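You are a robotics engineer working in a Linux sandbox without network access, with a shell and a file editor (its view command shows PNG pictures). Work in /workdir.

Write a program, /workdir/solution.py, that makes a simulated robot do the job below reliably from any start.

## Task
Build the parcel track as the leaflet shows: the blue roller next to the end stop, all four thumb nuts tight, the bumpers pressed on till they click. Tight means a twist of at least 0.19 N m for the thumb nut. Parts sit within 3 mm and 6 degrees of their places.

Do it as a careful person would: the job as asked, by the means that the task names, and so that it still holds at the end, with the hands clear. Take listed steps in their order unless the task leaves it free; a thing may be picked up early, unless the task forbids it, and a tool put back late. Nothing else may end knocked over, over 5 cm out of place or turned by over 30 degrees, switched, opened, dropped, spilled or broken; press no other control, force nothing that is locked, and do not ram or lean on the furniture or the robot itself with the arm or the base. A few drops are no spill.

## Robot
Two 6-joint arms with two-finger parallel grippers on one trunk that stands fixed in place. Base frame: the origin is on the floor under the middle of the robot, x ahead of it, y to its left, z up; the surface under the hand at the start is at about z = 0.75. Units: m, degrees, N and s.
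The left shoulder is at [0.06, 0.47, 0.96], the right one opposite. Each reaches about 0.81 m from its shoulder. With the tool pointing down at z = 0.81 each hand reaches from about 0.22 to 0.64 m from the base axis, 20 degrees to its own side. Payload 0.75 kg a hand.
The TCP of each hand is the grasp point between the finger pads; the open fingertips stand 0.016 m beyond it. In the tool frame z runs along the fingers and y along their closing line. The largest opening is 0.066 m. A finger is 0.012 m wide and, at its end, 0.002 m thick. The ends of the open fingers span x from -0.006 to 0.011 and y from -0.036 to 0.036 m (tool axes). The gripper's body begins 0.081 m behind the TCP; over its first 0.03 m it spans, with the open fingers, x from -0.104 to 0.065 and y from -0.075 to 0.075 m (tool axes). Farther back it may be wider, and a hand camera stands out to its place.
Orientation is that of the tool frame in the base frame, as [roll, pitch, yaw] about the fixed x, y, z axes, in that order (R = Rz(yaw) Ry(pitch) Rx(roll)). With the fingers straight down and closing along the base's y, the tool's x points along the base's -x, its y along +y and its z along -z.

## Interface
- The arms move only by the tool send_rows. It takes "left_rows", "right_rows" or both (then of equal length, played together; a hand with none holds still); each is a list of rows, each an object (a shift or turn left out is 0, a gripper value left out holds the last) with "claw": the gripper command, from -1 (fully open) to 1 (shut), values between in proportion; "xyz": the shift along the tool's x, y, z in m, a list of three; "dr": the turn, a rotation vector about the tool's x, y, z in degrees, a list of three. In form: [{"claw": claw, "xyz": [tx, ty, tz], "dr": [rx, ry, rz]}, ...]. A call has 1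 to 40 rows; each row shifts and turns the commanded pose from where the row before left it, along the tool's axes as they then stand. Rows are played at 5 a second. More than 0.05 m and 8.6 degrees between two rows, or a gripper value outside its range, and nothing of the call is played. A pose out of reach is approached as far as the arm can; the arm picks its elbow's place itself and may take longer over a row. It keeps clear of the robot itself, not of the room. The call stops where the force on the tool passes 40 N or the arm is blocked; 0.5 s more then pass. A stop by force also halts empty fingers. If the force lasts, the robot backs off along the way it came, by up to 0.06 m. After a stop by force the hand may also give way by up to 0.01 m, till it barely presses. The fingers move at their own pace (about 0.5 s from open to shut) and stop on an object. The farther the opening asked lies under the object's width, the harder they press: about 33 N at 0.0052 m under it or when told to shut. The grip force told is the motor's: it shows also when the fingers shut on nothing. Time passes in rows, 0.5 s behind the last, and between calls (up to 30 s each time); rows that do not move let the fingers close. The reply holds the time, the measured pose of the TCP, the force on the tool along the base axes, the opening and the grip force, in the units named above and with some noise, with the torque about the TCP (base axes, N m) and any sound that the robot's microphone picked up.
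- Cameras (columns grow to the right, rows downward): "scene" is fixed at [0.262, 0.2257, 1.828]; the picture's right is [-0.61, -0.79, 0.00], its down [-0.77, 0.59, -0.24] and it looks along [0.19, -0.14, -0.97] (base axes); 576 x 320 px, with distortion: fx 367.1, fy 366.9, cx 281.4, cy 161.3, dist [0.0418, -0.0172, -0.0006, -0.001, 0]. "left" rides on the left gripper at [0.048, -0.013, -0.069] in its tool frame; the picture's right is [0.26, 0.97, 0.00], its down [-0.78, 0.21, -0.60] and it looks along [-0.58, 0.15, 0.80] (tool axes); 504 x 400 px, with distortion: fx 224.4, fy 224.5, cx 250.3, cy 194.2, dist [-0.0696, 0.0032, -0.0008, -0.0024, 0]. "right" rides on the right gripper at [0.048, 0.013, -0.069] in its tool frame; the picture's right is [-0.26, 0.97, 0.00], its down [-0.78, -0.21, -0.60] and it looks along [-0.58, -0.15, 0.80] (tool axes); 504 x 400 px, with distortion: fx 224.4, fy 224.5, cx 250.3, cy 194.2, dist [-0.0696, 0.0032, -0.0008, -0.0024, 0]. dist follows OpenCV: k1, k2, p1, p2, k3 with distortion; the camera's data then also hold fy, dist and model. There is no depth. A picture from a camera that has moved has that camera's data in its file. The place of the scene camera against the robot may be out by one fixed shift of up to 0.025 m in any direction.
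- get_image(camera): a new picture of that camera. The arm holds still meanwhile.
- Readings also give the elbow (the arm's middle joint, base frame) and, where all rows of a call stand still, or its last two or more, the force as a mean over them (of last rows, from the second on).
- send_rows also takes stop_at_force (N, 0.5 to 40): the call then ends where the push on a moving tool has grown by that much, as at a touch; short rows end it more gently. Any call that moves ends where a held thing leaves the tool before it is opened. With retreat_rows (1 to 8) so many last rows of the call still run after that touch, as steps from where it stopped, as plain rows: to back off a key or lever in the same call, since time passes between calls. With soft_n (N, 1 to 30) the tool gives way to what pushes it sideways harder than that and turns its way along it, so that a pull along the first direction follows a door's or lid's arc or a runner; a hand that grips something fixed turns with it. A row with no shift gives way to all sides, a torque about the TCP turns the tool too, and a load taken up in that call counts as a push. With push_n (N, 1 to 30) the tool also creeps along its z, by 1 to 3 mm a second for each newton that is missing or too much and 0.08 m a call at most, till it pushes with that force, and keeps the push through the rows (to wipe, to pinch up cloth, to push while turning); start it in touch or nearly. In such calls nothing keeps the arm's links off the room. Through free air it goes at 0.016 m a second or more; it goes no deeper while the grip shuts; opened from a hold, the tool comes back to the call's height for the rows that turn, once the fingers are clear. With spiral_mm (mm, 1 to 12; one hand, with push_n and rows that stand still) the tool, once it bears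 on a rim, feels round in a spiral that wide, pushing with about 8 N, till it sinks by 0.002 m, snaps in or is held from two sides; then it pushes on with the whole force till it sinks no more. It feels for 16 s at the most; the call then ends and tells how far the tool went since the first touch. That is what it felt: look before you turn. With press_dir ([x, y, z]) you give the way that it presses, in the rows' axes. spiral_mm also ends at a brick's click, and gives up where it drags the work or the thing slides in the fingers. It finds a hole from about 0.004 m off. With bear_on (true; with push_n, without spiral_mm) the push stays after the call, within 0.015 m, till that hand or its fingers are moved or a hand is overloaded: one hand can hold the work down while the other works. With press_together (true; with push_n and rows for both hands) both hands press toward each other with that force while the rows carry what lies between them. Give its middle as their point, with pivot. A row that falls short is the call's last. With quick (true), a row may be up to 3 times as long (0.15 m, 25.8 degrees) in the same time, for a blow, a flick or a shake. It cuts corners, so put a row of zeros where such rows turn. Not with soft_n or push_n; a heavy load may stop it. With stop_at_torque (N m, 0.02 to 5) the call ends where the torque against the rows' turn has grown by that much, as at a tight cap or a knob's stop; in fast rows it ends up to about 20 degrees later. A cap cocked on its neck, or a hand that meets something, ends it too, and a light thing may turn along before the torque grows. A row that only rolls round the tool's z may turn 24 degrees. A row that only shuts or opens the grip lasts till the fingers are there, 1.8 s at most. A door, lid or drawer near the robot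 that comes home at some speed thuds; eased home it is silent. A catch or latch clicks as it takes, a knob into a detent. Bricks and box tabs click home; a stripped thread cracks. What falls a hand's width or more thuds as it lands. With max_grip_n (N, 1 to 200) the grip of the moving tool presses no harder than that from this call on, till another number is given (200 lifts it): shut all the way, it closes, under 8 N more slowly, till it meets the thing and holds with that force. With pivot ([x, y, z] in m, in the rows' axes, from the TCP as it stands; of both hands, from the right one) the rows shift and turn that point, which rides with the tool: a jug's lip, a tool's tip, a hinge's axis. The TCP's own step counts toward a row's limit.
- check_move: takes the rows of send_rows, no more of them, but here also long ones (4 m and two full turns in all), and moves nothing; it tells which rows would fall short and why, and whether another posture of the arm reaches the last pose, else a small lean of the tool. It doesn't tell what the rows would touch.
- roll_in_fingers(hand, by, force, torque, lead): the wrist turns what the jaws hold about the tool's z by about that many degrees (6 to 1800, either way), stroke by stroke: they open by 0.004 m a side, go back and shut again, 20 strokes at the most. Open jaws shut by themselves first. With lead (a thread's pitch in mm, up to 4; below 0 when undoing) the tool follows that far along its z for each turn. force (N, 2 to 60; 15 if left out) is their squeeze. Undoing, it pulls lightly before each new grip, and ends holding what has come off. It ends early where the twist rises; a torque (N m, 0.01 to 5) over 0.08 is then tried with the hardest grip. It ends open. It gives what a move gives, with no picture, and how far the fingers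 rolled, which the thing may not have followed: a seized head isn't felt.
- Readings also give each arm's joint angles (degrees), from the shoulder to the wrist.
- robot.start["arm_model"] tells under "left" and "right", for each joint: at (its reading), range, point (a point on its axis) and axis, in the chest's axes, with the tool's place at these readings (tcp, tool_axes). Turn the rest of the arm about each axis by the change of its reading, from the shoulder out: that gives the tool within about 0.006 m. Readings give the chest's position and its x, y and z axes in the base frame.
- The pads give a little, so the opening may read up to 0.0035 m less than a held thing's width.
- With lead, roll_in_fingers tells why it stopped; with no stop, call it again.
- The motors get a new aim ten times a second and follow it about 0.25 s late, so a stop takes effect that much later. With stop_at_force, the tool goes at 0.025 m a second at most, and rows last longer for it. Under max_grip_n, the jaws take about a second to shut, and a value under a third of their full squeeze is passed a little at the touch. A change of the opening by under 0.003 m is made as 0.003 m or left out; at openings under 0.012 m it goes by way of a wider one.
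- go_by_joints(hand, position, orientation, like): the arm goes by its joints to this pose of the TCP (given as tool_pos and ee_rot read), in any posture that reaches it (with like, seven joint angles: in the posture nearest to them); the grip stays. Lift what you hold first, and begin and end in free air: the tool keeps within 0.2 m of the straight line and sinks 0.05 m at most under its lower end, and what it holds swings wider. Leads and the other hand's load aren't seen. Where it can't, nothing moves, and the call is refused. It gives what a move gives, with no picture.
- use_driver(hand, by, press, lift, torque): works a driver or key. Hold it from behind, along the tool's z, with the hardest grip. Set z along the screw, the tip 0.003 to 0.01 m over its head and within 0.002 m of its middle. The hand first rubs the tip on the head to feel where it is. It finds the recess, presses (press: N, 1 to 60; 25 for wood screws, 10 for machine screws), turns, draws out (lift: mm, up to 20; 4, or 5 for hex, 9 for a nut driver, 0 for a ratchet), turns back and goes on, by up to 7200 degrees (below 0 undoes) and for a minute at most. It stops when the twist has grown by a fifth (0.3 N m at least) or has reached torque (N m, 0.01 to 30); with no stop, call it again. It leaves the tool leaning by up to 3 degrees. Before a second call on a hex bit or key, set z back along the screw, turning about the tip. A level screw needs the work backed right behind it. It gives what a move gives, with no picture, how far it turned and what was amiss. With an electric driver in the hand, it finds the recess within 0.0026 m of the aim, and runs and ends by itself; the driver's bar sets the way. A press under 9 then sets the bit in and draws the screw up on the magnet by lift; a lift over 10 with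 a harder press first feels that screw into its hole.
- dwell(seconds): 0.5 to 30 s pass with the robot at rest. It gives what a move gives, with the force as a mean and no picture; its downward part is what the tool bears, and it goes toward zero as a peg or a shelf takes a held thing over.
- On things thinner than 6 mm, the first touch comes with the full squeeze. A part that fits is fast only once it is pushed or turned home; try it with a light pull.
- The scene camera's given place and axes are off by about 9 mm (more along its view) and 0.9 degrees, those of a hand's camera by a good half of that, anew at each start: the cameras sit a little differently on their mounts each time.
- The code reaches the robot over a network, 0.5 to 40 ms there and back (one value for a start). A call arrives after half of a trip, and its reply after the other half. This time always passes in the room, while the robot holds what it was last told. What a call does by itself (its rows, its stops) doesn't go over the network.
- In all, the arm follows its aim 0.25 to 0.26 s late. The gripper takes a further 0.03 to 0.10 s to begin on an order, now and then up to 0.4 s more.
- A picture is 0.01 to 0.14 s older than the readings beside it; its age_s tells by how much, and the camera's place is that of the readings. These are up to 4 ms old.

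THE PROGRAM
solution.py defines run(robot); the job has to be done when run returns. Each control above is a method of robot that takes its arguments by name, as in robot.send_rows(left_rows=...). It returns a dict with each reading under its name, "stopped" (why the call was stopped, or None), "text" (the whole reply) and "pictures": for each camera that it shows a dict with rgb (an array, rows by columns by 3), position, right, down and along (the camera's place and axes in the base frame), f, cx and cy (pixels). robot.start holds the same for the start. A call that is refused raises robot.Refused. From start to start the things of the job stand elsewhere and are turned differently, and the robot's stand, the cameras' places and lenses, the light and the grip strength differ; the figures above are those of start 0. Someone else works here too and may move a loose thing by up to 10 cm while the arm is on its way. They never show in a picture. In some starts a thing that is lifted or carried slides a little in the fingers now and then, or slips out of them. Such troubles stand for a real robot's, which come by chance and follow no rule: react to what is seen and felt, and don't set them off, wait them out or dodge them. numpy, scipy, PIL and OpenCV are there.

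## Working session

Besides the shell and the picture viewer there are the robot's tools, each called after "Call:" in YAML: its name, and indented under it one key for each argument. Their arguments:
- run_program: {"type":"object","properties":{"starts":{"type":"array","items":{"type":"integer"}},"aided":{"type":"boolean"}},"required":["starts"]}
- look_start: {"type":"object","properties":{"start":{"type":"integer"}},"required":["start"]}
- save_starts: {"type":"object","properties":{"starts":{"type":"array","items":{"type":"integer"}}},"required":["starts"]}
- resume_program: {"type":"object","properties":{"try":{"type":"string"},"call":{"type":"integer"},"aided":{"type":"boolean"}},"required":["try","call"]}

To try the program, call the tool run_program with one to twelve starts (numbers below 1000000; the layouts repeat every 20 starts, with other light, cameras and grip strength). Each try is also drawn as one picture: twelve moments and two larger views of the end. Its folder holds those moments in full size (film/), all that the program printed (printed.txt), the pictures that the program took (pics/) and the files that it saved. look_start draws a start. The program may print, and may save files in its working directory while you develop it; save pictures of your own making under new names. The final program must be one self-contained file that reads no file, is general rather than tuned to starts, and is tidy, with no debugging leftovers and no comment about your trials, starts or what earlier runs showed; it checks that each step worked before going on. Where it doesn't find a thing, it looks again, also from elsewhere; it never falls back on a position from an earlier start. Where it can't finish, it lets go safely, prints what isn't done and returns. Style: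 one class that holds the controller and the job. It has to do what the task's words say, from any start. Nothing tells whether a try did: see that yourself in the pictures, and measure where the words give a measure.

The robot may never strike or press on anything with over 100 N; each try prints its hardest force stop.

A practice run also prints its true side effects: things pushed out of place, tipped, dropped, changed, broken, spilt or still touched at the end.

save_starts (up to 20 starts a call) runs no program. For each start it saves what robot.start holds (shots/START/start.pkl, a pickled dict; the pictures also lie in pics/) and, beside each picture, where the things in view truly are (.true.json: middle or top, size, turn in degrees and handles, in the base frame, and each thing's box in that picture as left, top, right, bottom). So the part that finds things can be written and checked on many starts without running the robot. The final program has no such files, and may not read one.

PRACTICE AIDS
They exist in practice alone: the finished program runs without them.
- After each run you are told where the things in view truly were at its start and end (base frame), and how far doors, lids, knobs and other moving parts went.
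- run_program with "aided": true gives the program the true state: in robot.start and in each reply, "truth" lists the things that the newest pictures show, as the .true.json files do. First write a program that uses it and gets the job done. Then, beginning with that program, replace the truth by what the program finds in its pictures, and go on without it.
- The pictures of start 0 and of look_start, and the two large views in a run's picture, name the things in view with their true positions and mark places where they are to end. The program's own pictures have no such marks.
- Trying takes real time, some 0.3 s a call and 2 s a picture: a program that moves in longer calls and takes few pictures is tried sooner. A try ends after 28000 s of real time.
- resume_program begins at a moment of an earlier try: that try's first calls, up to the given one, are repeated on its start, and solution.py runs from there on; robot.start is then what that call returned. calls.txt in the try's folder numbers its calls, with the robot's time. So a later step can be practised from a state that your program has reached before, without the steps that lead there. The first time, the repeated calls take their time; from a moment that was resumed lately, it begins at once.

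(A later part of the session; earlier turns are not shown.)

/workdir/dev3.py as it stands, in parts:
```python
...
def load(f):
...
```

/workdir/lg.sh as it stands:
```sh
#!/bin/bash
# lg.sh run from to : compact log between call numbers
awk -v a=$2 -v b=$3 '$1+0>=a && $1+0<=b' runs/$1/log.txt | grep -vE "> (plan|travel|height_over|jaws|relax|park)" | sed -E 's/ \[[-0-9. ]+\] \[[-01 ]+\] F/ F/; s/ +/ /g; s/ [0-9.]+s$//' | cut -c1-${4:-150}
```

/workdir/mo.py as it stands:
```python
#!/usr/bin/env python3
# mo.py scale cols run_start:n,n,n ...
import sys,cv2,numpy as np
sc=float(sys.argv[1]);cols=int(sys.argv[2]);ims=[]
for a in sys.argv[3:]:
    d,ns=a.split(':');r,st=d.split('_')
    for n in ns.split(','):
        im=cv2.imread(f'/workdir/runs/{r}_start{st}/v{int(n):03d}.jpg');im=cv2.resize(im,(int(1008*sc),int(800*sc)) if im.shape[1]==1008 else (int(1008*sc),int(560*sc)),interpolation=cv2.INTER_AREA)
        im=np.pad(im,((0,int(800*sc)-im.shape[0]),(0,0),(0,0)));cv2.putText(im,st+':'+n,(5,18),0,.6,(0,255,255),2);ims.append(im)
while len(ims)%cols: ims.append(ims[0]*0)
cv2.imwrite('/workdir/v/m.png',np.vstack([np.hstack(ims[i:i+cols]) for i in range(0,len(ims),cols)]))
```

```bash
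cd /workdir && ./sm.py 029 122 && ./lg.sh 029_start122 872 1010 170
```

```text
== 122 st5+32 st6+39 st4+28 st2+80 st3+46 st1+38 bl1+40 st1+25 gu1+42 gu2+24 nu3+153 
   FAIL@589 12 nut nut 1 is not where it was [fit_nut, take, pick, seize]
    nu2+97 nu1+208 
   FAIL@945 14 nut no thumb nut is to be found [choose]
    
   FAIL@1096 14 nut nut 4 does not take on its stud [fit_nut, start_nut]
    
   FAIL@1210 14 nut nut 4 does not take on its stud [fit_nut, start_nut]
    
   FAIL@1324 14 nut nut 4 does not take on its stud [fit_nut, start_nut]
    
   FAIL@1440 14 nut nut 4 does not take on its stud [fit_nut, start_nut]
    
   FAIL@1552 14 nut nut 4 does not take on its stud [fit_nut, start_nut]
    
   FAIL@1666 14 nut nut 4 does not take on its stud [fit_nut, start_nut]
   
    * shifted 2 984nu 990nu
872 1736 drive l 1 [0.9 0.5 1.6|0.1 -0.4 -0.2] F [-9.5, 3.5, 1.9]
872 1736 tw 0.21 turned 2146 [0.03, -0.38, 0.21] [-9.5, 3.5, 1.9] 0.0245
873 1739 drive l 6 [1.2 -0.5 1.1|-0.1 -0.3 -0.0] F [-3.1, 3.2, 1.8]
874 1739 v255 l frame ok 0.74 72 [0.5 0.0 0.2|-0.1 -0.1 -0.2] far 0.8
874 1739 v255 l nut 1 ok 0.78 96 [-0.8 -0.7 -0.2|-0.1 -0.3 -0.1] far 1.8 [-4. 0.2 -0.4]
874 1739 NUT {'centre': [0.687, 0.074, 0.827], 'yaw': 46.0, 'tilt': 0, 'foot_top_z': [0.818, 0.836]} 2146 at [0.683 0.0742 0.8266]
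875 1741 drive l 1 [0.7 0.5 1.3|0.2 0.2 0.4] F [7.1, -8.2, -4.8]
875 1741 tw 0.14 turned 2154 [0.15, 0.03, 0.14] [7.1, -8.2, -4.8] 0.0247
876 1742 drive l 1 [0.8 0.3 1.6|0.1 0.0 0.0] F [7.8, -8.1, -4.7]
876 1742 tw 0.28 turned 2162 [0.29, 0.01, 0.28] [7.8, -8.1, -4.7] 0.0247
877 1743 drive l 1 [0.3 0.2 1.9|-0.0 -0.1 0.1] F [16.6, -10.3, -5.7]
877 1743 tw 0.18 turned 2169 [0.29, 0.06, 0.18] [16.6, -10.3, -5.7] 0.0247
878 1744 drive l 1 [0.6 0.3 2.0|0.2 -0.1 -0.1] F [-14.4, 6.1, 5.3]
878 1744 tw 0.17 turned 2177 [0.12, -0.26, 0.17] [-14.4, 6.1, 5.3] 0.0247
879 1745 drive l 1 [1.2 0.0 2.0|-0.2 0.1 0.1] F [-10.0, 4.0, 3.6]
879 1745 tw 0.26 turned 2184 [0.15, -0.09, 0.26] [-10.0, 4.0, 3.6] 0.0245
880 1746 drive l 1 [1.2 0.1 2.2|-0.4 0.3 0.7] F [-12.4, 3.9, 4.5]
880 1746 tw 0.44 turned 2191 [0.11, -0.19, 0.44] [-12.4, 3.9, 4.5] 0.0242
881 1748 drive l 6 [-1.6 -0.0 -0.2|0.3 0.1 -0.2] F [-9.5, 7.4, 3.0]
882 1748 v256 l frame ok 0.69 72 [0.3 -0.3 0.2|-0.2 -0.0 -0.1] far 0.7
882 1748 v256 l nut 1 ok 0.85 88 [-0.5 -0.7 -0.3|-0.0 -0.3 -0.0] far 1.6 [-4.1 0.1 -0.4]
882 1748 NUT {'centre': [0.687, 0.074, 0.827], 'yaw': 20.0, 'tilt': 0, 'foot_top_z': [0.818, 0.836]} 2191 at [0.6829 0.0741 0.8266]
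883 1750 drive l 1 [-0.9 -0.3 -0.4|-0.0 -0.0 -0.0] F [-10.2, 8.2, 3.5]
884 1751 drive l 1 [0.1 1.0 0.0|-0.1 0.0 0.1] F [14.5, -12.6, -7.3]
884 1751 tw 0.23 turned 2198 [0.23, 0.09, 0.23] [14.5, -12.6, -7.3] 0.0247
885 1752 drive l 1 [-0.2 0.8 0.1|-0.0 -0.1 0.2] F [10.6, -10.0, -6.3]
885 1752 tw 0.39 turned 2206 [0.35, 0.1, 0.39] [10.6, -10.0, -6.3] 0.0242
886 1753 op 0.0362 0.0 F [11.8, -9.9, -4.9] [0.17, 0.1, 0.04] at [0.6782 0.0779 0.8392]
887 1756 drive l 6 [0.9 -0.9 3.4|-0.0 -0.2 0.2] F [1.4, -0.9, -4.6]
887 1756 > confirm left nut 1
888 1756 v257 l frame ok 0.54 24 [0.7 -0.2 1.2|-0.2 0.0 0.2] far 0.7
888 1756 v257 l nut 1 ok 0.81 102 [-0.1 -0.0 -0.3|0.2 -0.2 0.0] far 0.6 [-4.2 0.4 -0.3]
888 1756 > sits nut 1
888 1756 sits True [ 0.2 0. 0.3 -0.2 0. 0.2]
888 1756 DONE nut 1 {'centre': [0.687, 0.074, 0.827], 'yaw': 19.0, 'tilt': 0, 'foot_top_z': [0.818, 0.836]}
888 1756 CHECKPOINT 13
888 1756 STEP 14 nut [-0.076 0.115 0.023] 0
888 1756 > survey
889 1763 drive l 31 [-0.4 -1.1 -0.4|-0.0 -0.2 0.0] F [5.9, 2.6, -1.0]
890 1763 v258 s frame ok 0.51 199 [1.6 -1.1 0.1|0.1 0.0 0.2] far 2.2
890 1763 > spot
890 1763 v258 s bumper 1 ok 1.00 29 [-0.8 0.0 -0.0|-0.0 0.0 -0.0] far 0.2 [-3. -2.7 -0. ]
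890 1763 v258 s bumper 2 ok 1.00 27 [-1.4 0.2 -0.0|-0.0 0.0 -0.0] far 0.3 [-3.6 -2.1 -0. ]
890 1763 v258 s nut 4 NO 0.18 6 [-0.9 0.8 -0.0|0.0 0.0 0.0] far 0.3 [ 32.5 -61.6 -60. ]
890 1763 v258 s nut 4 NO 0.14 4 [3.7 -0.5 0.1|0.0 -0.0 -0.0] far 0.8 [ 34. 30.9 -60. ]
890 1763 v258 s nut 4 NO 0.14 4 [0.0 -0.2 0.0|-0.0 0.0 -0.0] far 0.0 [ 37.5 -36.6 -60. ]
890 1763 v258 s nut 4 NO 0.13 4 [2.6 -0.0 0.1|-0.0 -0.0 0.0] far 0.6 [ 35. 15.9 -60. ]
890 1763 v258 s nut 4 NO 0.15 4 [1.7 -0.9 0.0|0.0 -0.0 -0.0] far 0.4 [ 36.5 -21.6 -60. ]
890 1763 > seek nut
890 1763 > face left 0.26
891 1768 drive l 13 [-1.0 0.2 -2.2|0.1 0.7 0.5] F [-4.2, 2.6, 0.1]
891 1768 face left dist 260 [ 0.41 -0.18 -0.89] [-23. 0. 116. -2. 54. -6.]
892 1768 v259 l frame ok 0.71 104 [-0.9 -0.9 -0.1|-0.1 0.1 -0.1] far 0.6
892 1768 > spot
892 1768 > face left 0.26
893 1772 drive l 11 [-0.3 -0.7 -3.4|-0.1 0.4 -0.3] F [-9.4, 2.5, -1.1]
893 1772 face left dist 260 [ 0.44 -0.09 -0.89] [-16. 33. 68. -1. 69. -11.]
894 1772 v260 l frame ok 0.98 72 [0.9 0.1 0.3|-0.0 -0.0 0.1] far 0.3
894 1772 > spot
894 1772 > face left 0.26
895 1775 drive l 13 [0.6 0.3 -0.8|0.0 0.2 -0.1] F [6.9, -6.5, 0.4]
895 1775 face left dist 260 [ 0.3 -0.33 -0.89] [-44. 23. 83. -3. 63. -2.]
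896 1775 v261 l frame ok 0.54 156 [0.1 -0.2 -0.5|0.0 -0.1 -0.0] far 0.8
896 1775 > spot
896 1775 > face left 0.26
897 1779 drive l 10 [0.0 1.2 -1.8|0.0 0.0 0.1] F [-9.0, 4.7, 0.8]
897 1779 face left dist 260 [ 0.48 -0.35 -0.8 ] [-33. 41. 56. -3. 62. -4.]
898 1779 v262 l frame ok 0.76 216 [0.4 -0.3 0.5|-0.2 0.0 -0.1] far 1.2
898 1779 > spot
899 1785 drive l 25 [-1.0 0.4 0.8|0.1 0.0 0.0] F [5.1, 2.0, -0.9]
899 1785 > face right 0.26
900 1788 drive r 11 [-0.3 -0.1 -0.2|-0.0 -0.1 -0.1] F [-4.1, -1.6, -0.2]
900 1788 face right dist 260 [ 0.44 0.09 -0.89] [ 14. -6. 123. 0. 51. 6.]
901 1788 v263 r frame NO 0.34 20 [0.9 -0.5 0.3|0.0 -0.0 -0.1] far 0.3
901 1788 > spot
901 1788 > face right 0.26
902 1792 drive r 11 [-0.7 -1.0 -0.3|0.0 0.3 -0.2] F [-9.0, -1.2, -1.6]
902 1792 face right dist 260 [ 0.44 0.09 -0.89] [ 8. 28. 76. 1. 65. -0.]
903 1792 v264 r frame ok 0.67 86 [1.0 -1.0 -0.2|-0.2 -0.3 0.2] far 1.0
903 1792 > spot
903 1792 v264 r nut 4 NO 0.35 10 [5.5 1.5 0.5|-0.0 -0.0 0.1] far 1.2 [ 234. -157.6 0. ]
903 1792 > face right 0.26
904 1796 drive r 14 [0.2 0.6 1.4|0.1 0.0 0.2] F [6.9, 5.4, -0.2]
904 1796 face right dist 260 [ 0.36 0.26 -0.89] [40. 13. 99. -1. 56. 7.]
905 1796 v265 r frame ok 0.49 158 [0.5 -0.7 0.1|-0.1 -0.1 -0.0] far 0.5
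905 1796 > spot
905 1796 > face right 0.26
906 1799 drive r 9 [0.2 -1.0 -0.0|0.3 -0.2 -0.1] F [-6.3, -4.3, 0.3]
906 1799 face right dist 260 [ 0.55 0.24 -0.8 ] [30. 31. 75. -2. 52. 10.]
907 1799 v266 r frame ok 0.71 162 [2.3 -0.7 -0.4|0.0 -0.2 -0.1] far 1.7
907 1799 > spot
907 1799 > survey
908 1805 drive r 22 [-0.1 0.4 0.1|0.1 -0.1 -0.1] F [5.8, -2.7, -0.3]
909 1805 v267 s frame ok 0.61 255 [0.2 -0.1 0.1|0.0 0.1 0.0] far 0.9
909 1805 > spot
909 1805 v267 s bumper 1 ok 1.00 29 [-0.6 -0.0 -0.0|-0.0 0.0 -0.0] far 0.1 [-2.9 -2.8 -0. ]
909 1805 v267 s bumper 2 ok 1.00 27 [-1.2 0.1 -0.0|-0.0 0.0 -0.0] far 0.3 [-3.4 -2.2 -0. ]
909 1805 v267 s nut 4 NO 0.15 5 [-2.6 0.6 -0.1|0.0 0.0 -0.0] far 0.6 [ 35. -61.6 -60. ]
909 1805 v267 s nut 4 NO 0.18 6 [-0.9 0.2 -0.0|-0.0 -0.0 -0.0] far 0.2 [ 35. -44.1 -60. ]
909 1805 v267 s nut 4 NO 0.15 4 [1.8 -0.9 0.0|0.0 -0.0 -0.0] far 0.4 [ 36.5 -21.6 -60. ]
909 1805 v267 s nut 4 NO 0.32 10 [1.5 1.4 0.1|0.0 -0.0 0.0] far 0.4 [ 34. 30.9 -60. ]
909 1805 v267 s nut 4 NO 0.17 5 [-0.3 0.7 -0.0|-0.0 -0.0 0.0] far 0.2 [ 35. 15.9 -60. ]
909 1805 > seek nut
909 1805 > face left 0.26
910 1811 drive l 17 [-0.7 -0.8 -0.3|-0.1 0.2 0.1] F [-3.7, 0.6, 2.1]
910 1811 face left dist 260 [ 0.4 -0.44 -0.8 ] [-10. -4. 126. -19. 43. 42.]
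911 1811 v268 l frame ok 0.58 162 [-0.7 -0.5 0.3|0.0 -0.1 -0.1] far 0.5
911 1811 > spot
911 1811 > face left 0.26
912 1814 drive l 11 [-0.5 2.7 -0.3|0.1 0.2 0.2] F [-7.2, 2.7, 0.4]
912 1814 face left dist 260 [ 0.58 -0.12 -0.8 ] [-17. 21. 91. 1. 48. -13.]
913 1814 v269 l frame ok 1.00 76 [0.3 0.0 -0.1|-0.0 0.0 0.1] far 0.2
913 1814 > spot
913 1814 > face left 0.26
914 1818 drive l 13 [-0.5 -1.1 2.3|-0.2 -0.1 0.0] F [6.2, -4.8, -0.2]
914 1818 face left dist 260 [ 0.4 -0.44 -0.8 ] [-43. 13. 103. -4. 44. -1.]
915 1818 v270 l frame ok 0.48 173 [0.3 -0.1 0.1|-0.1 -0.1 0.0] far 0.8
915 1818 > spot
915 1818 > face left 0.26
916 1822 drive l 10 [1.2 1.4 -0.2|-0.2 0.2 0.1] F [-9.7, 6.2, -2.0]
916 1822 face left dist 260 [ 0.48 -0.35 -0.8 ] [-32. 42. 56. -3. 62. -3.]
917 1822 v271 l frame ok 0.69 201 [0.2 -0.2 -0.5|-0.1 0.0 -0.0] far 0.8
917 1822 > spot
918 1828 drive l 25 [0.3 -0.3 -1.1|0.2 0.0 -0.5] F [6.1, 2.0, -1.3]
918 1828 > face right 0.26
919 1832 drive r 14 [0.3 1.1 -1.2|-0.1 0.1 -0.0] F [0.6, -0.3, 2.6]
919 1832 face right dist 260 [ 0.48 0.35 -0.8 ] [ 0. -10. 133. 18. 40. -44.]
920 1832 v272 r frame ok 0.48 79 [2.5 0.9 4.5|0.2 -0.4 -0.0] far 1.4
920 1832 > spot
920 1832 v272 r nut 4 NO 0.54 28 [2.9 2.1 0.0|-0.0 0.0 0.0] far 0.8 [-13.5 -10.1 0. ]
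920 1832 > face right 0.26
921 1835 drive r 10 [1.0 -1.7 1.8|-0.0 0.0 -0.2] F [-6.0, -1.9, -0.2]
921 1835 face right dist 260 [ 0.58 0.12 -0.8 ] [ 7. 18. 96. 3. 44. -2.]
922 1835 v273 r frame ok 0.78 115 [0.1 -0.9 -0.8|-0.2 -0.2 0.2] far 1.0
922 1835 > spot
922 1835 v273 r nut 4 NO 0.40 16 [5.2 -3.0 0.6|-0.1 -0.0 0.1] far 1.4 [ 231.5 -175.1 0. ]
922 1835 > face right 0.26
923 1839 drive r 14 [2.7 1.6 1.6|0.1 -0.3 -0.1] F [3.9, 4.9, -1.4]
923 1839 face right dist 260 [ 0.55 0.24 -0.8 ] [ 46. 5. 115. -11. 40. 33.]
924 1839 v274 r frame ok 0.65 195 [0.9 -0.4 0.9|0.1 -0.1 -0.1] far 0.8
924 1839 > spot
924 1839 > face right 0.26
925 1843 drive r 11 [1.7 -0.3 0.7|-0.0 0.0 -0.0] F [-7.4, -3.6, 0.3]
925 1843 face right dist 260 [ 0.55 0.24 -0.8 ] [30. 32. 74. -2. 53. 10.]
926 1843 v275 r frame ok 0.70 123 [2.3 -0.6 0.0|0.1 -0.2 -0.2] far 1.4
926 1843 > spot
926 1843 > survey
927 1848 drive r 22 [-0.6 0.7 1.0|-0.0 -0.1 0.2] F [6.3, -1.2, 0.1]
928 1848 v276 s frame ok 0.63 270 [0.2 -0.0 0.1|0.0 0.1 -0.0] far 0.7
928 1848 > spot
928 1848 v276 s bumper 1 ok 1.00 28 [-0.5 -0.1 -0.0|-0.0 0.0 -0.0] far 0.1 [-2.7 -2.9 -0. ]
928 1848 v276 s bumper 2 ok 1.00 27 [-1.1 0.1 -0.0|-0.0 0.0 -0.0] far 0.3 [-3.3 -2.2 -0. ]
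928 1848 v276 s nut 4 NO 0.36 12 [1.7 -1.4 0.0|0.0 -0.0 -0.0] far 0.5 [ 34. 33.4 -60. ]
928 1848 v276 s nut 4 NO 0.15 4 [0.3 0.4 0.0|-0.0 -0.0 0.0] far 0.1 [ 37.5 -39.1 -60. ]
928 1848 v276 s nut 4 NO 0.25 8 [-2.9 0.6 -0.0|0.0 0.0 -0.0] far 0.6 [ 35. -61.6 -60. ]
928 1848 v276 s nut 4 NO 0.10 3 [1.2 0.9 0.0|0.0 -0.0 0.0] far 0.3 [ 36.5 -21.6 -60. ]
928 1848 v276 s nut 4 NO 0.19 6 [-0.4 0.6 -0.0|-0.0 0.0 0.0] far 0.2 [ 35. 15.9 -60. ]
928 1848 > seek nut
928 1848 > face left 0.26
929 1854 drive l 14 [-1.1 1.3 -0.6|0.1 0.6 0.3] F [-3.2, 1.7, -0.5]
929 1854 face left dist 260 [ 0.26 -0.12 -0.96] [-22. 11. 100. -2. 69. -6.]
930 1854 v277 l frame ok 0.69 118 [-0.7 -1.2 0.1|-0.2 0.1 -0.0] far 0.8
930 1854 > spot
930 1854 > face left 0.26
931 1857 drive l 10 [0.5 -0.0 -1.7|0.1 -0.0 0.1] F [-9.5, 2.2, -0.6]
931 1857 face left dist 260 [ 0.44 -0.09 -0.89] [-16. 32. 68. -1. 69. -12.]
932 1857 v278 l frame ok 0.96 66 [0.6 0.4 -0.1|0.0 -0.0 0.1] far 0.3
932 1857 > spot
932 1857 > face left 0.26
933 1861 drive l 14 [-1.2 -0.5 -1.7|0.2 0.1 -0.2] F [-7.1, 8.3, -2.0]
933 1861 face left dist 260 [ 0.19 -0.21 -0.96] [-44. 36. 59. -2. 84. -3.]
934 1861 v279 l frame ok 0.53 198 [-0.5 -1.2 -0.3|-0.0 -0.1 -0.1] far 0.9
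934 1861 > spot
934 1861 > face left 0.26
935 1864 drive l 9 [1.7 0.6 1.3|-0.1 -0.4 -0.2] F [-3.6, 2.3, 0.2]
935 1864 face left dist 260 [ 0.48 -0.35 -0.8 ] [-33. 41. 56. -3. 62. -3.]
936 1864 v280 l frame ok 0.85 179 [2.0 -0.0 -0.3|-0.2 -0.0 0.5] far 1.9
936 1864 > spot
937 1870 drive l 25 [0.7 -1.3 0.6|0.3 -0.3 -0.2] F [5.8, 1.8, -1.5]
937 1870 > face right 0.26
938 1874 drive r 12 [-1.1 -0.9 -1.8|0.1 0.2 -0.2] F [-5.3, -1.6, 0.2]
938 1874 face right dist 260 [ 0.28 0.06 -0.96] [ 13. 5. 109. 1. 65. 5.]
939 1874 v281 r frame NO 0.40 31 [1.8 1.1 3.1|0.2 -0.3 0.0] far 1.0
939 1874 > spot
939 1874 > face right 0.26
940 1877 drive r 11 [0.3 -0.4 -0.6|-0.0 -0.2 0.0] F [-12.7, -3.1, -2.1]
940 1877 face right dist 260 [ 0.28 -0.06 -0.96] [10. 42. 50. 0. 87. 25.]
941 1877 v282 r frame ok 0.71 89 [0.9 -0.8 -0.7|-0.1 -0.1 -0.1] far 0.5
941 1877 > spot
941 1877 > face right 0.26
942 1882 drive r 16 [-1.2 -1.1 -1.6|-0.0 0.2 0.1] F [8.0, 7.1, -0.2]
942 1882 face right dist 260 [ 0.19 0.21 -0.96] [38. 24. 80. 0. 74. -6.]
943 1882 v283 r frame ok 0.51 203 [0.3 -0.4 0.3|-0.1 -0.2 0.0] far 0.8
943 1882 > spot
943 1882 > face right 0.26
944 1885 drive r 9 [0.4 1.0 0.7|-0.0 0.0 0.0] F [-2.6, -2.0, 0.5]
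944 1885 face right dist 260 [ 0.41 0.18 -0.89] [29. 46. 43. -1. 79. 9.]
945 1885 v284 r frame ok 0.78 117 [1.9 -1.7 -1.4|-0.2 -0.2 -0.1] far 1.4
945 1885 > spot
945 1885 FAIL 14 nut no thumb nut is to be found ['choose']
946 1886 op 0.066 0.0 F [1.7, 1.9, 0.1] [-0.04, 0.1, 0.02] at [0.2996 0.5584 0.9494]
947 1887 op 0.066 0.0 F [1.8, 1.2, 0.7] [-0.05, 0.08, 0.03] at [0.2996 0.5584 0.9494]
948 1888 op 0.066 0.1 F [5.8, 3.8, 1.9] [-0.14, 0.14, 0.03] at [ 0.5799 -0.183 0.9316]
949 1889 op 0.066 0.1 F [5.9, 3.7, 1.0] [-0.15, 0.08, 0.0] at [ 0.5799 -0.183 0.9315]
950 1895 drive r 24 [-0.0 1.6 1.6|-0.1 -0.1 0.2] F [5.0, -1.3, 0.7]
950 1895 > survey
951 1895 v285 s frame ok 0.62 265 [0.1 -0.0 0.1|0.0 0.1 -0.0] far 0.5
951 1895 > spot
951 1895 v285 s bumper 1 ok 1.00 28 [-0.3 -0.2 -0.0|-0.0 0.0 -0.0] far 0.1 [-2.6 -3. -0. ]
951 1895 v285 s bumper 2 ok 1.00 28 [-1.2 0.0 -0.0|-0.0 -0.0 -0.0] far 0.3 [-3.4 -2.2 -0. ]
951 1895 v285 s nut 4 NO 0.24 9 [1.9 -0.3 0.0|0.0 -0.0 -0.0] far 0.4 [ 34. 30.9 -60. ]
951 1895 v285 s nut 4 NO 0.13 3 [0.5 -0.1 0.0|-0.0 -0.0 0.0] far 0.1 [ 37.5 -39.1 -60. ]
951 1895 v285 s nut 4 NO 0.21 5 [1.7 -0.6 0.0|0.0 -0.0 -0.0] far 0.4 [ 36.5 -24.1 -60. ]
951 1895 v285 s nut 4 NO 0.15 5 [-2.3 0.7 -0.0|0.0 0.0 0.0] far 0.5 [ 35. -61.6 -60. ]
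951 1895 v285 s nut 4 NO 0.16 5 [-0.3 0.5 -0.0|-0.0 -0.0 0.0] far 0.1 [ 35. 15.9 -60. ]
951 1895 STEP 14 nut [-0.076 0.115 0.023] 1
951 1895 > survey
952 1895 v286 s frame ok 0.64 272 [0.1 0.0 0.1|0.0 0.1 0.0] far 0.5
952 1895 > spot
952 1895 v286 s bumper 1 ok 1.00 29 [-0.3 -0.2 -0.0|-0.0 -0.0 -0.0] far 0.1 [-2.6 -2.9 -0. ]
952 1895 v286 s bumper 2 ok 1.00 29 [-1.1 0.0 -0.0|-0.0 -0.0 -0.0] far 0.2 [-3.3 -2.2 -0. ]
952 1895 v286 s nut 4 NO 0.20 6 [1.1 1.2 0.0|0.0 -0.0 0.0] far 0.4 [ 34. 30.9 -60. ]
952 1895 v286 s nut 4 NO 0.16 4 [1.8 -0.5 0.0|0.0 -0.0 -0.0] far 0.4 [ 36.5 -24.1 -60. ]
952 1895 v286 s nut 4 NO 0.15 5 [-2.1 0.8 -0.0|0.0 0.0 0.0] far 0.5 [ 35. -61.6 -60. ]
952 1895 v286 s nut 4 NO 0.15 5 [-1.1 0.2 -0.0|-0.0 -0.0 -0.0] far 0.2 [ 35. -44.1 -60. ]
952 1895 v286 s nut 4 NO 0.20 6 [-0.1 0.2 0.0|-0.0 -0.0 0.0] far 0.0 [ 35. 15.9 -60. ]
952 1895 v286 s nut 4 NO 0.21 7 [0.8 0.6 0.0|-0.0 -0.0 0.0] far 0.2 [ 35. 68.4 -60. ]
952 1895 > seek nut
952 1895 > face left 0.26
953 1902 drive l 13 [-0.6 0.6 -0.9|-0.1 0.2 0.2] F [-4.0, 2.5, 0.2]
953 1902 face left dist 260 [ 0.41 -0.18 -0.89] [-22. -0. 116. -2. 53. -6.]
954 1902 v287 l frame ok 0.72 112 [-0.4 -0.2 -0.5|-0.0 0.1 -0.0] far 0.3
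954 1902 > spot
954 1902 > face left 0.26
955 1905 drive l 11 [0.3 0.1 -0.9|-0.0 0.1 -0.0] F [-9.3, 2.7, -1.8]
955 1905 face left dist 260 [ 0.44 -0.09 -0.89] [-16. 32. 68. -1. 69. -12.]
956 1905 v288 l frame ok 0.99 71 [0.8 0.2 0.2|-0.0 -0.0 0.1] far 0.3
956 1905 > spot
956 1905 > face left 0.26
957 1909 drive l 13 [0.7 -0.5 0.3|0.1 0.0 -0.1] F [8.4, -6.8, 0.2]
957 1909 face left dist 260 [ 0.3 -0.33 -0.89] [-44. 23. 83. -3. 63. -3.]
958 1909 v289 l frame ok 0.50 159 [-0.5 -0.6 -0.4|0.0 -0.1 -0.1] far 0.9
958 1909 > spot
958 1909 > face left 0.26
959 1912 drive l 10 [2.7 -0.9 2.6|-0.3 -0.3 0.1] F [-9.7, 6.5, -1.5]
959 1912 face left dist 260 [ 0.48 -0.35 -0.8 ] [-33. 42. 55. -3. 62. -4.]
960 1912 v290 l frame ok 0.68 209 [0.5 0.0 -0.4|-0.1 -0.0 -0.0] far 0.7
960 1912 > spot
961 1918 drive l 25 [-0.2 0.9 0.0|-0.1 -0.1 -0.3] F [6.2, 1.7, -0.8]
961 1918 > face right 0.26
962 1922 drive r 11 [-1.1 -0.1 -0.1|-0.1 0.1 -0.2] F [-4.0, -1.6, 0.1]
962 1922 face right dist 260 [ 0.44 0.09 -0.89] [ 14. -6. 123. -0. 51. 6.]
963 1922 v291 r frame NO 0.29 17 [-0.0 -0.1 -0.1|0.0 0.0 -0.0] far 0.1
963 1922 > spot
963 1922 > face right 0.26
964 1925 drive r 11 [0.1 -0.3 -0.0|0.1 -0.2 -0.1] F [-8.7, -0.4, -0.8]
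964 1925 face right dist 260 [ 0.44 0.09 -0.89] [ 8. 27. 77. 1. 64. -0.]
965 1925 v292 r frame ok 0.69 77 [0.1 -0.4 0.1|-0.1 -0.2 0.2] far 0.7
965 1925 > spot
965 1925 > face right 0.26
966 1929 drive r 14 [0.7 1.0 -0.1|-0.1 0.1 0.1] F [6.1, 4.6, 0.1]
966 1929 face right dist 260 [ 0.36 0.26 -0.89] [40. 13. 99. -1. 56. 8.]
967 1929 v293 r frame ok 0.51 158 [0.0 -0.4 0.3|0.0 -0.0 -0.1] far 0.6
967 1929 > spot
967 1929 > face right 0.26
968 1932 drive r 9 [2.1 -1.2 1.8|0.2 -0.1 -0.1] F [-3.7, -1.8, 0.6]
968 1932 face right dist 260 [ 0.55 0.24 -0.8 ] [29. 31. 74. -2. 53. 10.]
969 1932 v294 r frame ok 0.63 103 [1.2 -0.5 -0.5|-0.0 -0.1 0.1] far 1.2
969 1932 > spot
969 1932 > survey
970 1938 drive r 22 [0.4 0.8 -0.2|0.1 0.1 0.2] F [5.4, -1.7, -0.1]
971 1938 v295 s frame ok 0.64 272 [0.1 0.0 0.1|0.0 0.1 0.0] far 0.5
971 1938 > spot
971 1938 v295 s bumper 1 ok 1.00 29 [-0.4 -0.1 -0.0|-0.0 -0.0 -0.0] far 0.1 [-2.7 -2.8 -0. ]
971 1938 v295 s bumper 2 ok 1.00 29 [-1.0 0.2 -0.0|-0.0 -0.0 -0.0] far 0.2 [-3.2 -2.1 -0. ]
971 1938 v295 s nut 4 NO 0.22 7 [-2.3 0.8 -0.0|0.0 0.0 0.0] far 0.5 [ 35. -61.6 -60. ]
971 1938 v295 s nut 4 NO 0.19 6 [1.4 0.2 0.0|0.0 -0.0 -0.0] far 0.3 [ 34. 30.9 -60. ]
971 1938 v295 s nut 4 NO 0.16 4 [1.9 -0.5 0.0|0.0 -0.0 -0.0] far 0.4 [ 36.5 -24.1 -60. ]
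971 1938 v295 s nut 4 NO 0.23 6 [0.7 0.7 0.0|-0.0 0.0 0.0] far 0.2 [ 37.5 -39.1 -60. ]
971 1938 v295 s nut 4 NO 0.21 6 [-0.0 0.3 0.0|-0.0 -0.0 0.0] far 0.1 [ 35. 15.9 -60. ]
971 1938 v295 s nut 4 NO 0.21 7 [0.4 1.4 0.0|-0.0 -0.0 0.0] far 0.3 [ 35. 55.9 -60. ]
971 1938 > seek nut
971 1938 > face left 0.26
972 1944 drive l 17 [-0.6 -0.7 0.4|-0.1 -0.1 0.1] F [-5.0, 0.9, -0.3]
972 1944 face left dist 260 [ 0.4 -0.44 -0.8 ] [-10. -5. 126. -19. 43. 42.]
973 1944 v296 l frame ok 0.59 159 [-0.6 -0.4 0.2|0.0 -0.0 -0.1] far 0.4
973 1944 > spot
973 1944 > face left 0.26
974 1947 drive l 11 [0.7 1.3 1.0|0.0 -0.1 -0.0] F [-6.8, 2.3, -1.2]
974 1947 face left dist 260 [ 0.58 -0.12 -0.8 ] [-17. 21. 91. 1. 48. -13.]
975 1947 v297 l frame ok 1.00 76 [0.3 0.2 -0.0|0.0 0.0 0.0] far 0.2
975 1947 > spot
975 1947 > face left 0.26
976 1951 drive l 13 [0.2 0.8 0.1|-0.0 -0.2 -0.1] F [5.6, -4.6, -1.3]
976 1951 face left dist 260 [ 0.4 -0.44 -0.8 ] [-43. 13. 103. -4. 43. -1.]
977 1951 v298 l frame ok 0.47 160 [-0.0 0.2 -0.3|0.0 -0.1 -0.0] far 0.8
977 1951 > spot
977 1951 > face left 0.26
978 1955 drive l 10 [0.3 0.8 1.7|-0.0 -0.0 0.2] F [-10.8, 6.4, -1.4]
978 1955 face left dist 260 [ 0.48 -0.35 -0.8 ] [-33. 41. 56. -3. 62. -4.]
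979 1955 v299 l frame ok 0.71 209 [0.2 -0.2 0.3|-0.2 0.1 0.0] far 1.1
979 1955 > spot
980 1961 drive l 25 [-1.7 -0.4 0.6|0.3 -0.3 -0.1] F [5.7, 1.7, -1.0]
980 1961 > face right 0.26
981 1965 drive r 14 [0.1 -0.6 -1.3|0.1 0.0 -0.1] F [1.0, -0.2, 2.7]
981 1965 face right dist 260 [ 0.48 0.35 -0.8 ] [ -0. -10. 133. 18. 40. -44.]
982 1965 v300 r frame ok 0.45 70 [1.3 0.7 2.8|0.1 -0.3 0.0] far 0.9
982 1965 > spot
982 1965 v300 r nut 4 ok 0.58 31 [2.2 0.9 -0.0|-0.0 0.0 0.0] far 0.5 [-9. -6.8 0. ]
982 1965 > fit_nut nut 4
982 1965 > spanner nut 4
982 1965 spanner left lean 25.0 [-0.0015 0. 0.0125] 1.202082039942645 [-332.5 -467.5] [-410. -455.]
982 1965 > take left nut 4
982 1965 plan 0.1 grasp [ 2. 0. 12.] tool z [ 0. 0. -1.] q [22. 36. 92. 1. 50. -4.]
982 1965 > pick right nut 4
982 1965 > seize right nut 4
983 1970 drive r 11 [-1.0 -0.8 -0.5|0.1 0.1 -0.1] F [-6.8, -2.8, 1.1]
984 1970 v301 r frame ok 0.61 123 [0.6 -0.3 -0.0|0.0 -0.2 -0.0] far 0.9
984 1970 v301 r nut 4 ok 0.51 50 [4.0 5.6 -0.4|0.1 0.0 -0.9] far 1.2 SHIFTED [-5.1 -1.3 -0. ]
984 1970 > grip right nut 4
985 1972 drive r 2 [-0.6 -0.3 0.1|-0.2 0.1 0.0] F [-6.4, -1.8, 1.4]
986 1973 drive r 5 [-0.6 -0.2 -0.4|-0.1 -0.0 -0.0] F [0.1, 0.0, 2.4]
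987 1975 op 0.0245 29.5 F [1.9, 1.5, 7.0] [-0.14, 0.18, -0.06] at [ 0.4885 -0.2903 0.7782]
988 1976 drive r 4 [-0.7 -0.4 -1.5|-0.1 0.3 0.1] F [1.3, 0.1, -4.7]
988 1976 > set_down right nut 4
989 1981 drive r 13 [-0.9 1.3 -0.7|0.0 -0.1 0.3] F [-4.8, -7.4, 1.9]
990 1981 v302 r frame ok 0.66 100 [0.7 0.6 -0.0|0.0 -0.2 0.1] far 1.0
990 1981 v302 r nut 4 ok 0.70 64 [0.5 1.5 -4.4|-0.0 0.1 -0.0] far 1.1 SHIFTED [-4.2 -0.9 -3.2]
991 1982 drive r 1 [0.7 -0.8 -2.1|-0.5 0.2 -0.1] F [7.0, 8.6, -4.1]
992 1984 drive r 7 [0.3 -0.9 0.6|-0.3 0.2 0.1] F [-0.2, -0.6, 2.4]
992 1984 > release right nut 4
993 1985 op 0.0245 30.2 F [-0.1, -1.2, -0.6] [0.12, -0.05, -0.04] at [ 0.3937 -0.0797 0.7803]
994 1986 op 0.0365 0.2 F [-2.5, -2.5, -0.3] [0.15, -0.03, -0.02] at [ 0.3937 -0.0797 0.7805]
995 1989 drive r 6 [0.3 0.4 -0.9|-0.1 0.3 0.1] F [2.7, 2.5, -3.9]
996 1989 v303 r frame ok 0.62 117 [0.4 0.0 0.2|0.0 -0.1 0.0] far 0.5
996 1989 v303 r nut 4 ok 0.81 80 [-0.5 -0.3 -2.8|0.0 0.0 0.0] far 1.8 [-4.3 -0.9 -1.2]
997 1995 drive r 25 [-1.3 0.2 2.0|-0.3 -0.5 0.0] F [5.5, -1.5, -0.8]
997 1995 > pick left nut 4
997 1995 > seize left nut 4
998 2003 drive l 33 [-3.6 -0.8 -0.3|-0.2 0.2 0.1] F [-6.4, 9.3, 2.8]
999 2003 v304 l frame ok 0.71 95 [0.6 -0.8 1.3|0.2 -0.2 -0.3] far 1.0
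999 2003 v304 l nut 4 ok 0.85 95 [0.4 1.5 -1.8|-0.3 0.1 -0.0] far 2.1 [-3.9 -0.1 -3.2]
999 2003 > grip left nut 4
1000 2005 drive l 2 [-0.4 -0.6 -0.7|-0.1 -0.1 -0.2] F [1.2, -1.3, 2.9]
1001 2006 drive l 5 [-0.8 1.1 0.5|0.4 0.3 -0.1] F [-2.3, 4.1, 5.8]
1002 2007 drive l 1 [-0.6 0.9 0.5|0.3 0.2 -0.1] F [-7.0, 11.6, 7.2]
1003 2008 drive l 1 [0.3 -0.0 0.3|-0.0 0.1 0.1] F [-2.8, 4.8, 6.5]
1004 2010 op 0.0245 30.1 F [-5.3, 6.6, 4.4] [-0.06, -0.08, -0.05] at [ 0.3925 -0.0799 0.7768]
1005 2011 drive l 4 [0.3 0.5 -2.0|0.2 0.1 -0.1] F [1.2, -0.7, -4.9]
1005 2011 > start_nut left nut 4
1005 2011 > line_up left nut 4 0.0095
1006 2016 drive l 16 [0.4 0.7 -0.3|0.1 -0.1 0.0] F [10.4, -9.4, -2.9]
1007 2016 v305 l frame ok 0.62 205 [-0.3 -0.1 0.4|-0.1 0.1 0.1] far 0.6
1007 2016 v305 l nut 4 NO 0.34 40 [0.6 -0.1 -0.2|-0.3 -0.1 -0.0] far 0.6 [-3.5 -0.4 -3.7]
1008 2018 drive l 2 [1.3 -0.4 -0.3|-0.1 -0.3 0.2] F [1.6, -1.3, 2.4]
1009 2018 drive l 1 [-0.4 0.8 -2.6|0.3 0.2 -0.2] F [8.6, -7.9, -3.0]
1010 2019 drive l 1 [0.8 0.1 0.4|0.0 0.0 0.2] F [4.9, -4.9, -3.8]
```

```bash
cd /workdir && ./mo.py 0.5 3 029_122:301,302,303,304,305,258; grep -n "nut 4" runs/029_start122/log.txt | head -12 | cut -c1-140; grep -iE "nut" runs/029_start122/printed.txt | head; ls runs/029_start122 | grep -vE "^v|^ck"
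```

```text
69:36 73   v016 s nut 4 ok 0.87 27 [0.8 -0.1 0.0|-0.0 0.0 0.0] far 0.2  [-4.8 -1.2  0. ] 0.1s
1344:596 1164   v184 s nut 4 NO 0.18 7 [-2.0 1.2 -0.1|0.0 0.0 0.0] far 0.5  [ 33.5 -61.6 -60. ] 0.1s
1345:596 1164   v184 s nut 4 NO 0.14 4 [-0.8 0.1 -0.0|-0.0 0.0 -0.0] far 0.2  [ 38.5 -36.6 -60. ] 0.1s
1346:596 1164   v184 s nut 4 NO 0.15 4 [2.2 -1.7 0.1|0.0 -0.0 -0.0] far 0.6  [ 36.   50.9 -60. ] 0.1s
1347:596 1164   v184 s nut 4 NO 0.13 4 [1.7 0.2 0.0|-0.0 -0.0 0.0] far 0.4  [ 36.   15.9 -60. ] 0.1s
1937:890 1763   v258 s nut 4 NO 0.18 6 [-0.9 0.8 -0.0|0.0 0.0 0.0] far 0.3  [ 32.5 -61.6 -60. ] 0.1s
1938:890 1763   v258 s nut 4 NO 0.14 4 [3.7 -0.5 0.1|0.0 -0.0 -0.0] far 0.8  [ 34.   30.9 -60. ] 0.1s
1939:890 1763   v258 s nut 4 NO 0.14 4 [0.0 -0.2 0.0|-0.0 0.0 -0.0] far 0.0  [ 37.5 -36.6 -60. ] 0.1s
1940:890 1763   v258 s nut 4 NO 0.13 4 [2.6 -0.0 0.1|-0.0 -0.0 0.0] far 0.6  [ 35.   15.9 -60. ] 0.1s
1941:890 1763   v258 s nut 4 NO 0.15 4 [1.7 -0.9 0.0|0.0 -0.0 -0.0] far 0.4  [ 36.5 -21.6 -60. ] 0.1s
1987:903 1792   v264 r nut 4 NO 0.35 10 [5.5 1.5 0.5|-0.0 -0.0 0.1] far 1.2  [ 234.  -157.6    0. ] 0.1s
2011:909 1805   v267 s nut 4 NO 0.15 5 [-2.6 0.6 -0.1|0.0 0.0 -0.0] far 0.6  [ 35.  -61.6 -60. ] 0.1s
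calls.txt
film
film.png
log.txt
moves.pkl
pics
printed.txt
sends.pkl
solution.py
```

View /workdir/v/m.png

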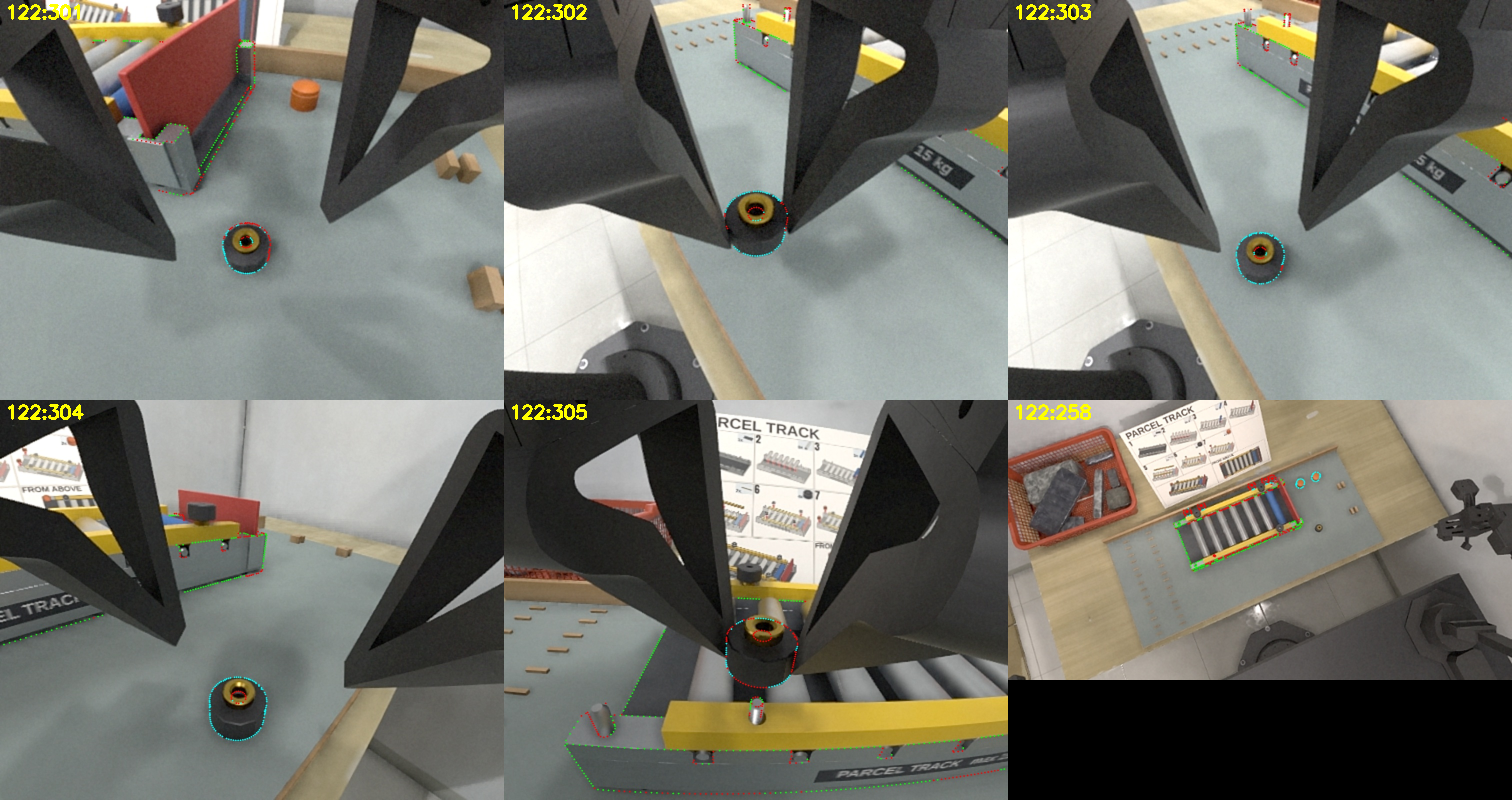

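```bash
cd /workdir && ./lg.sh 029_start122 578 598 140 | grep -v "nut 4 NO"; grep -n "v016" runs/029_start122/log.txt | cut -c1-120 | grep nut; python3 - <<'E'
import pickle,glob
last=None
for f in sorted(glob.glob('runs/029_start122/v*.pkl'))[:200]:
    d=pickle.load(open(f,'rb'))
    t=[(tuple(x['centre']),x.get('tilt')) for x in d['truth'] if x['name']=='thumb nut']
    if t and d['eye']=='scene': print(f[-8:],t)
E
```

```text
578 1130 drive r 2 [0.6 -0.3 -0.1|-0.0 -0.4 0.5] F [12.4, 5.2, -5.3]
578 1130 tw 0.21 turned 2164 [0.07, 0.09, 0.21] [12.4, 5.2, -5.3] 0.0247
579 1132 drive r 2 [0.6 -1.0 0.2|-0.1 -0.2 0.3] F [14.7, 6.4, -3.8]
579 1132 tw 0.18 turned 2172 [0.08, 0.22, 0.18] [14.7, 6.4, -3.8] 0.0242
580 1132 drive r 1 [0.8 -1.0 0.3|-0.3 -0.4 0.3] F [-10.9, -6.7, 1.5]
580 1132 tw 0.31 turned 2179 [0.29, 0.05, 0.31] [-10.9, -6.7, 1.5] 0.0242
581 1134 op 0.0362 0.1 F [-10.9, -5.4, 1.3] [-0.02, -0.05, 0.06] at [ 0.6792 -0.1574 0.8392]
582 1136 drive r 6 [-0.2 1.7 2.6|-0.1 -0.1 0.4] F [2.3, 0.4, -4.4]
582 1136 > confirm right nut 3
583 1136 v180 r frame ok 0.64 70 [0.1 -0.3 0.8|-0.1 -0.1 0.1] far 0.7
583 1136 v180 r nut 3 ok 0.92 99 [0.1 -0.7 -0.5|0.0 -0.2 0.0] far 0.8 [-3.5 -1.1 -0.3]
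583 1136 > sits nut 3
583 1136 sits True [ 0. 0.6 0.3 -0. 0.6 0.3]
583 1136 DONE nut 3 {'centre': [0.685, -0.156, 0.827], 'yaw': -144.0, 'tilt': 0, 'foot_top_z': [0.818, 0.836]}
583 1136 CHECKPOINT 11
583 1136 STEP 12 nut [-0.076 -0.115 0.023] 0
583 1136 > fit_nut nut 1
583 1136 > spanner nut 1
583 1136 spanner right lean 5.0 [0.0017 0. 0.0122] 1.0309528697770638 [-245. -395.] [-255. -300.]
583 1136 > take right nut 1
583 1136 > pick right nut 1
583 1136 > seize right nut 1
584 1143 drive r 19 [-0.7 -0.2 -1.2|-0.0 0.0 0.3] F [1.0, 0.9, 3.1]
585 1143 v181 r frame ok 0.80 115 [0.6 -0.3 -0.7|-0.0 -0.1 -0.0] far 0.8
585 1143 v181 r nut 1 NO 0.00 0 [0.0 0.0 0.0|0.0 0.0 0.0] far 0.0 [-5.2 61.2 0. ]
585 1143 > face right 0.16
586 1147 drive r 13 [-0.9 0.5 0.5|-0.2 0.0 -0.1] F [6.1, 0.6, -2.7]
586 1147 face right dist 160 [ 0.36 0.63 -0.69] [ 5. 32. 92. 37. 41. -75.]
587 1147 v182 r frame ok 0.69 137 [0.3 0.6 0.8|0.2 0.1 -0.1] far 0.6
587 1147 v182 r nut 1 NO 0.00 0 [0.0 0.0 0.0|0.0 0.0 0.0] far 0.0 [-5.2 61.2 0. ]
587 1147 > face right 0.16
588 1151 drive r 11 [-1.4 0.9 -1.9|0.0 0.3 -0.3] F [-9.7, -0.5, 1.3]
588 1151 face right dist 160 [-0.08 0.72 -0.69] [ 3. 48. 63. 32. 72. -99.]
589 1151 v183 r frame ok 0.56 84 [-0.7 0.3 -0.5|-0.0 0.1 0.0] far 0.5
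589 1151 v183 r nut 1 NO 0.00 0 [0.0 0.0 0.0|0.0 0.0 0.0] far 0.0 [-5.2 61.2 0. ]
589 1151 FAIL 12 nut nut 1 is not where it was ['fit_nut', 'take', 'pick', 'seize']
590 1152 op 0.066 0.0 F [-0.4, 0.4, 0.2] [-0.01, -0.01, -0.01] at [0.2974 0.5584 0.9505]
591 1154 op 0.066 0.1 F [0.6, -0.9, 0.5] [-0.01, 0.01, 0.01] at [0.2974 0.5584 0.9505]
592 1154 op 0.066 0.1 F [-6.7, -0.7, -0.1] [-0.13, -0.17, -0.05] at [ 0.5907 -0.3379 0.8376]
593 1156 op 0.066 0.1 F [-6.1, -0.5, -0.6] [-0.06, -0.12, -0.02] at [ 0.5907 -0.338 0.8378]
594 1158 drive r 6 [-1.1 0.9 -2.0|0.3 0.4 0.1] F [1.8, -0.7, -4.2]
595 1164 drive r 26 [-0.2 -0.1 2.0|-0.1 -0.2 0.2] F [4.4, -1.8, -0.9]
595 1164 > survey
596 1164 v184 s frame ok 0.64 272 [0.4 0.2 0.5|0.0 0.1 -0.1] far 1.0
596 1164 > spot
596 1164 v184 s bumper 1 ok 1.00 27 [-0.9 -0.9 -0.0|-0.0 0.0 -0.0] far 0.3 [-5.5 -1.2 -0. ]
596 1164 v184 s bumper 2 ok 0.96 26 [-0.4 0.8 -0.0|-0.0 0.0 0.0] far 0.2 [-4.1 -1.6 -0. ]
596 1164 v184 s nut 1 ok 0.84 27 [-0.0 -0.5 -0.0|0.0 -0.0 -0.0] far 0.1 [-5. -1. -0.]
596 1164 v184 s nut 2 ok 0.84 27 [1.1 0.5 -0.0|-0.0 0.0 0.0] far 0.3 [-5.5 -0.6 -0. ]
596 1164 STEP 12 nut [-0.076 -0.115 0.023] 1
596 1164 > fit_nut nut 2
596 1164 > spanner nut 2
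596 1164 spanner right lean 5.0 [0.0017 0. 0.0122] 1.031829662147726 [-240. -390.] [-252.5 -297.5]
596 1164 > take right nut 2
596 1164 > pick right nut 2
596 1164 > seize right nut 2
597 1171 drive r 15 [-1.4 -1.0 -1.5|0.0 0.1 0.2] F [-5.3, -0.9, 3.0]
598 1171 v185 r frame ok 0.79 106 [-0.0 0.2 0.1|-0.0 -0.1 0.1] far 0.4
598 1171 v185 r nut 2 ok 0.90 94 [0.2 -0.2 -0.1|-0.0 -0.0 0.0] far 0.3 [-5.5 -0.7 -0. ]
598 1171 > grip right nut 2
66:36 73   v016 s nut 1 ok 0.82 27 [0.2 -1.2 0.0|-0.0 0.0 -0.0] far 0.2  [-3.9 -1.1  0. ] 0.1s
67:36 73   v016 s nut 2 ok 0.84 26 [-0.4 -0.8 -0.0|-0.0 -0.0 -0.0] far 0.2  [-4.4 -1.4  0. ] 0.1s
68:36 73   v016 s nut 3 ok 0.80 29 [-0.0 1.5 -0.2|0.0 -0.0 0.0] far 0.3  [-4.1 -1.2 -0. ] 0.1s
69:36 73   v016 s nut 4 ok 0.87 27 [0.8 -0.1 0.0|-0.0 0.0 0.0] far 0.2  [-4.8 -1.2  0. ] 0.1s
v005.pkl [((0.58, -0.3, 0.767), 0), ((0.58, -0.362, 0.767), 0), ((0.505, -0.3, 0.767), 0), ((0.489, -0.384, 0.767), 0)]
v016.pkl [((0.58, -0.3, 0.767), 0), ((0.58, -0.362, 0.767), 0), ((0.505, -0.3, 0.767), 0), ((0.489, -0.384, 0.767), 0)]
v184.pkl [((0.492, -0.289, 0.767), 180), ((0.581, -0.362, 0.767), 0), ((0.685, -0.156, 0.827), 0), ((0.49, -0.384, 0.767), 0)]
```

```bash
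cd /workdir && python3 - <<'E'
import pickle,glob
last=None
for f in sorted(glob.glob('runs/029_start122/v*.pkl'))[:186]:
    d=pickle.load(open(f,'rb'))
    t=[(tuple(x['centre']),x.get('tilt')) for x in d['truth'] if x['name']=='thumb nut' and x['centre'][2]<0.8 and x['centre'][1]>-0.34]
    if t!=last and t: print(f[-8:],d['eye'],t)
    last=t or last
E
grep -E "STEP|FAIL" runs/029_start122/log.txt | head -14 | cut -c1-80; tail -12 runs/029_start122/printed.txt | cut -c1-300
```

```text
v001.pkl left [((0.58, -0.3, 0.767), 0), ((0.505, -0.3, 0.767), 0)]
v146.pkl right [((0.58, -0.3, 0.767), 0)]
v181.pkl right [((0.492, -0.289, 0.767), 180)]
36 73 STEP 1 steel [ 0.     0.046 -0.008] 0
68 140 STEP 2 steel [ 0.     0.092 -0.008] 0
107 213 STEP 3 steel [ 0.     0.138 -0.008] 0
135 267 STEP 4 steel [ 0.     0.    -0.008] 0
215 394 STEP 5 steel [ 0.    -0.046 -0.008] 0
261 496 STEP 6 steel [ 0.    -0.092 -0.008] 0
299 593 STEP 7 blue [ 0.    -0.138 -0.008] 0
339 684 STEP 8 stop [ 0.    -0.182  0.005] 0
364 727 STEP 9 guide [0.076 0.    0.007] 0
406 812 STEP 10 guide [-0.076  0.     0.007] 0
430 852 STEP 11 nut [ 0.076 -0.115  0.023] 0
583 1136 STEP 12 nut [-0.076 -0.115  0.023] 0
589 1151 FAIL 12 nut nut 1 is not where it was ['fit_nut', 'take', 'pick', 'seiz
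596 1164 STEP 12 nut [-0.076 -0.115  0.023] 1
SystemError: too many
```

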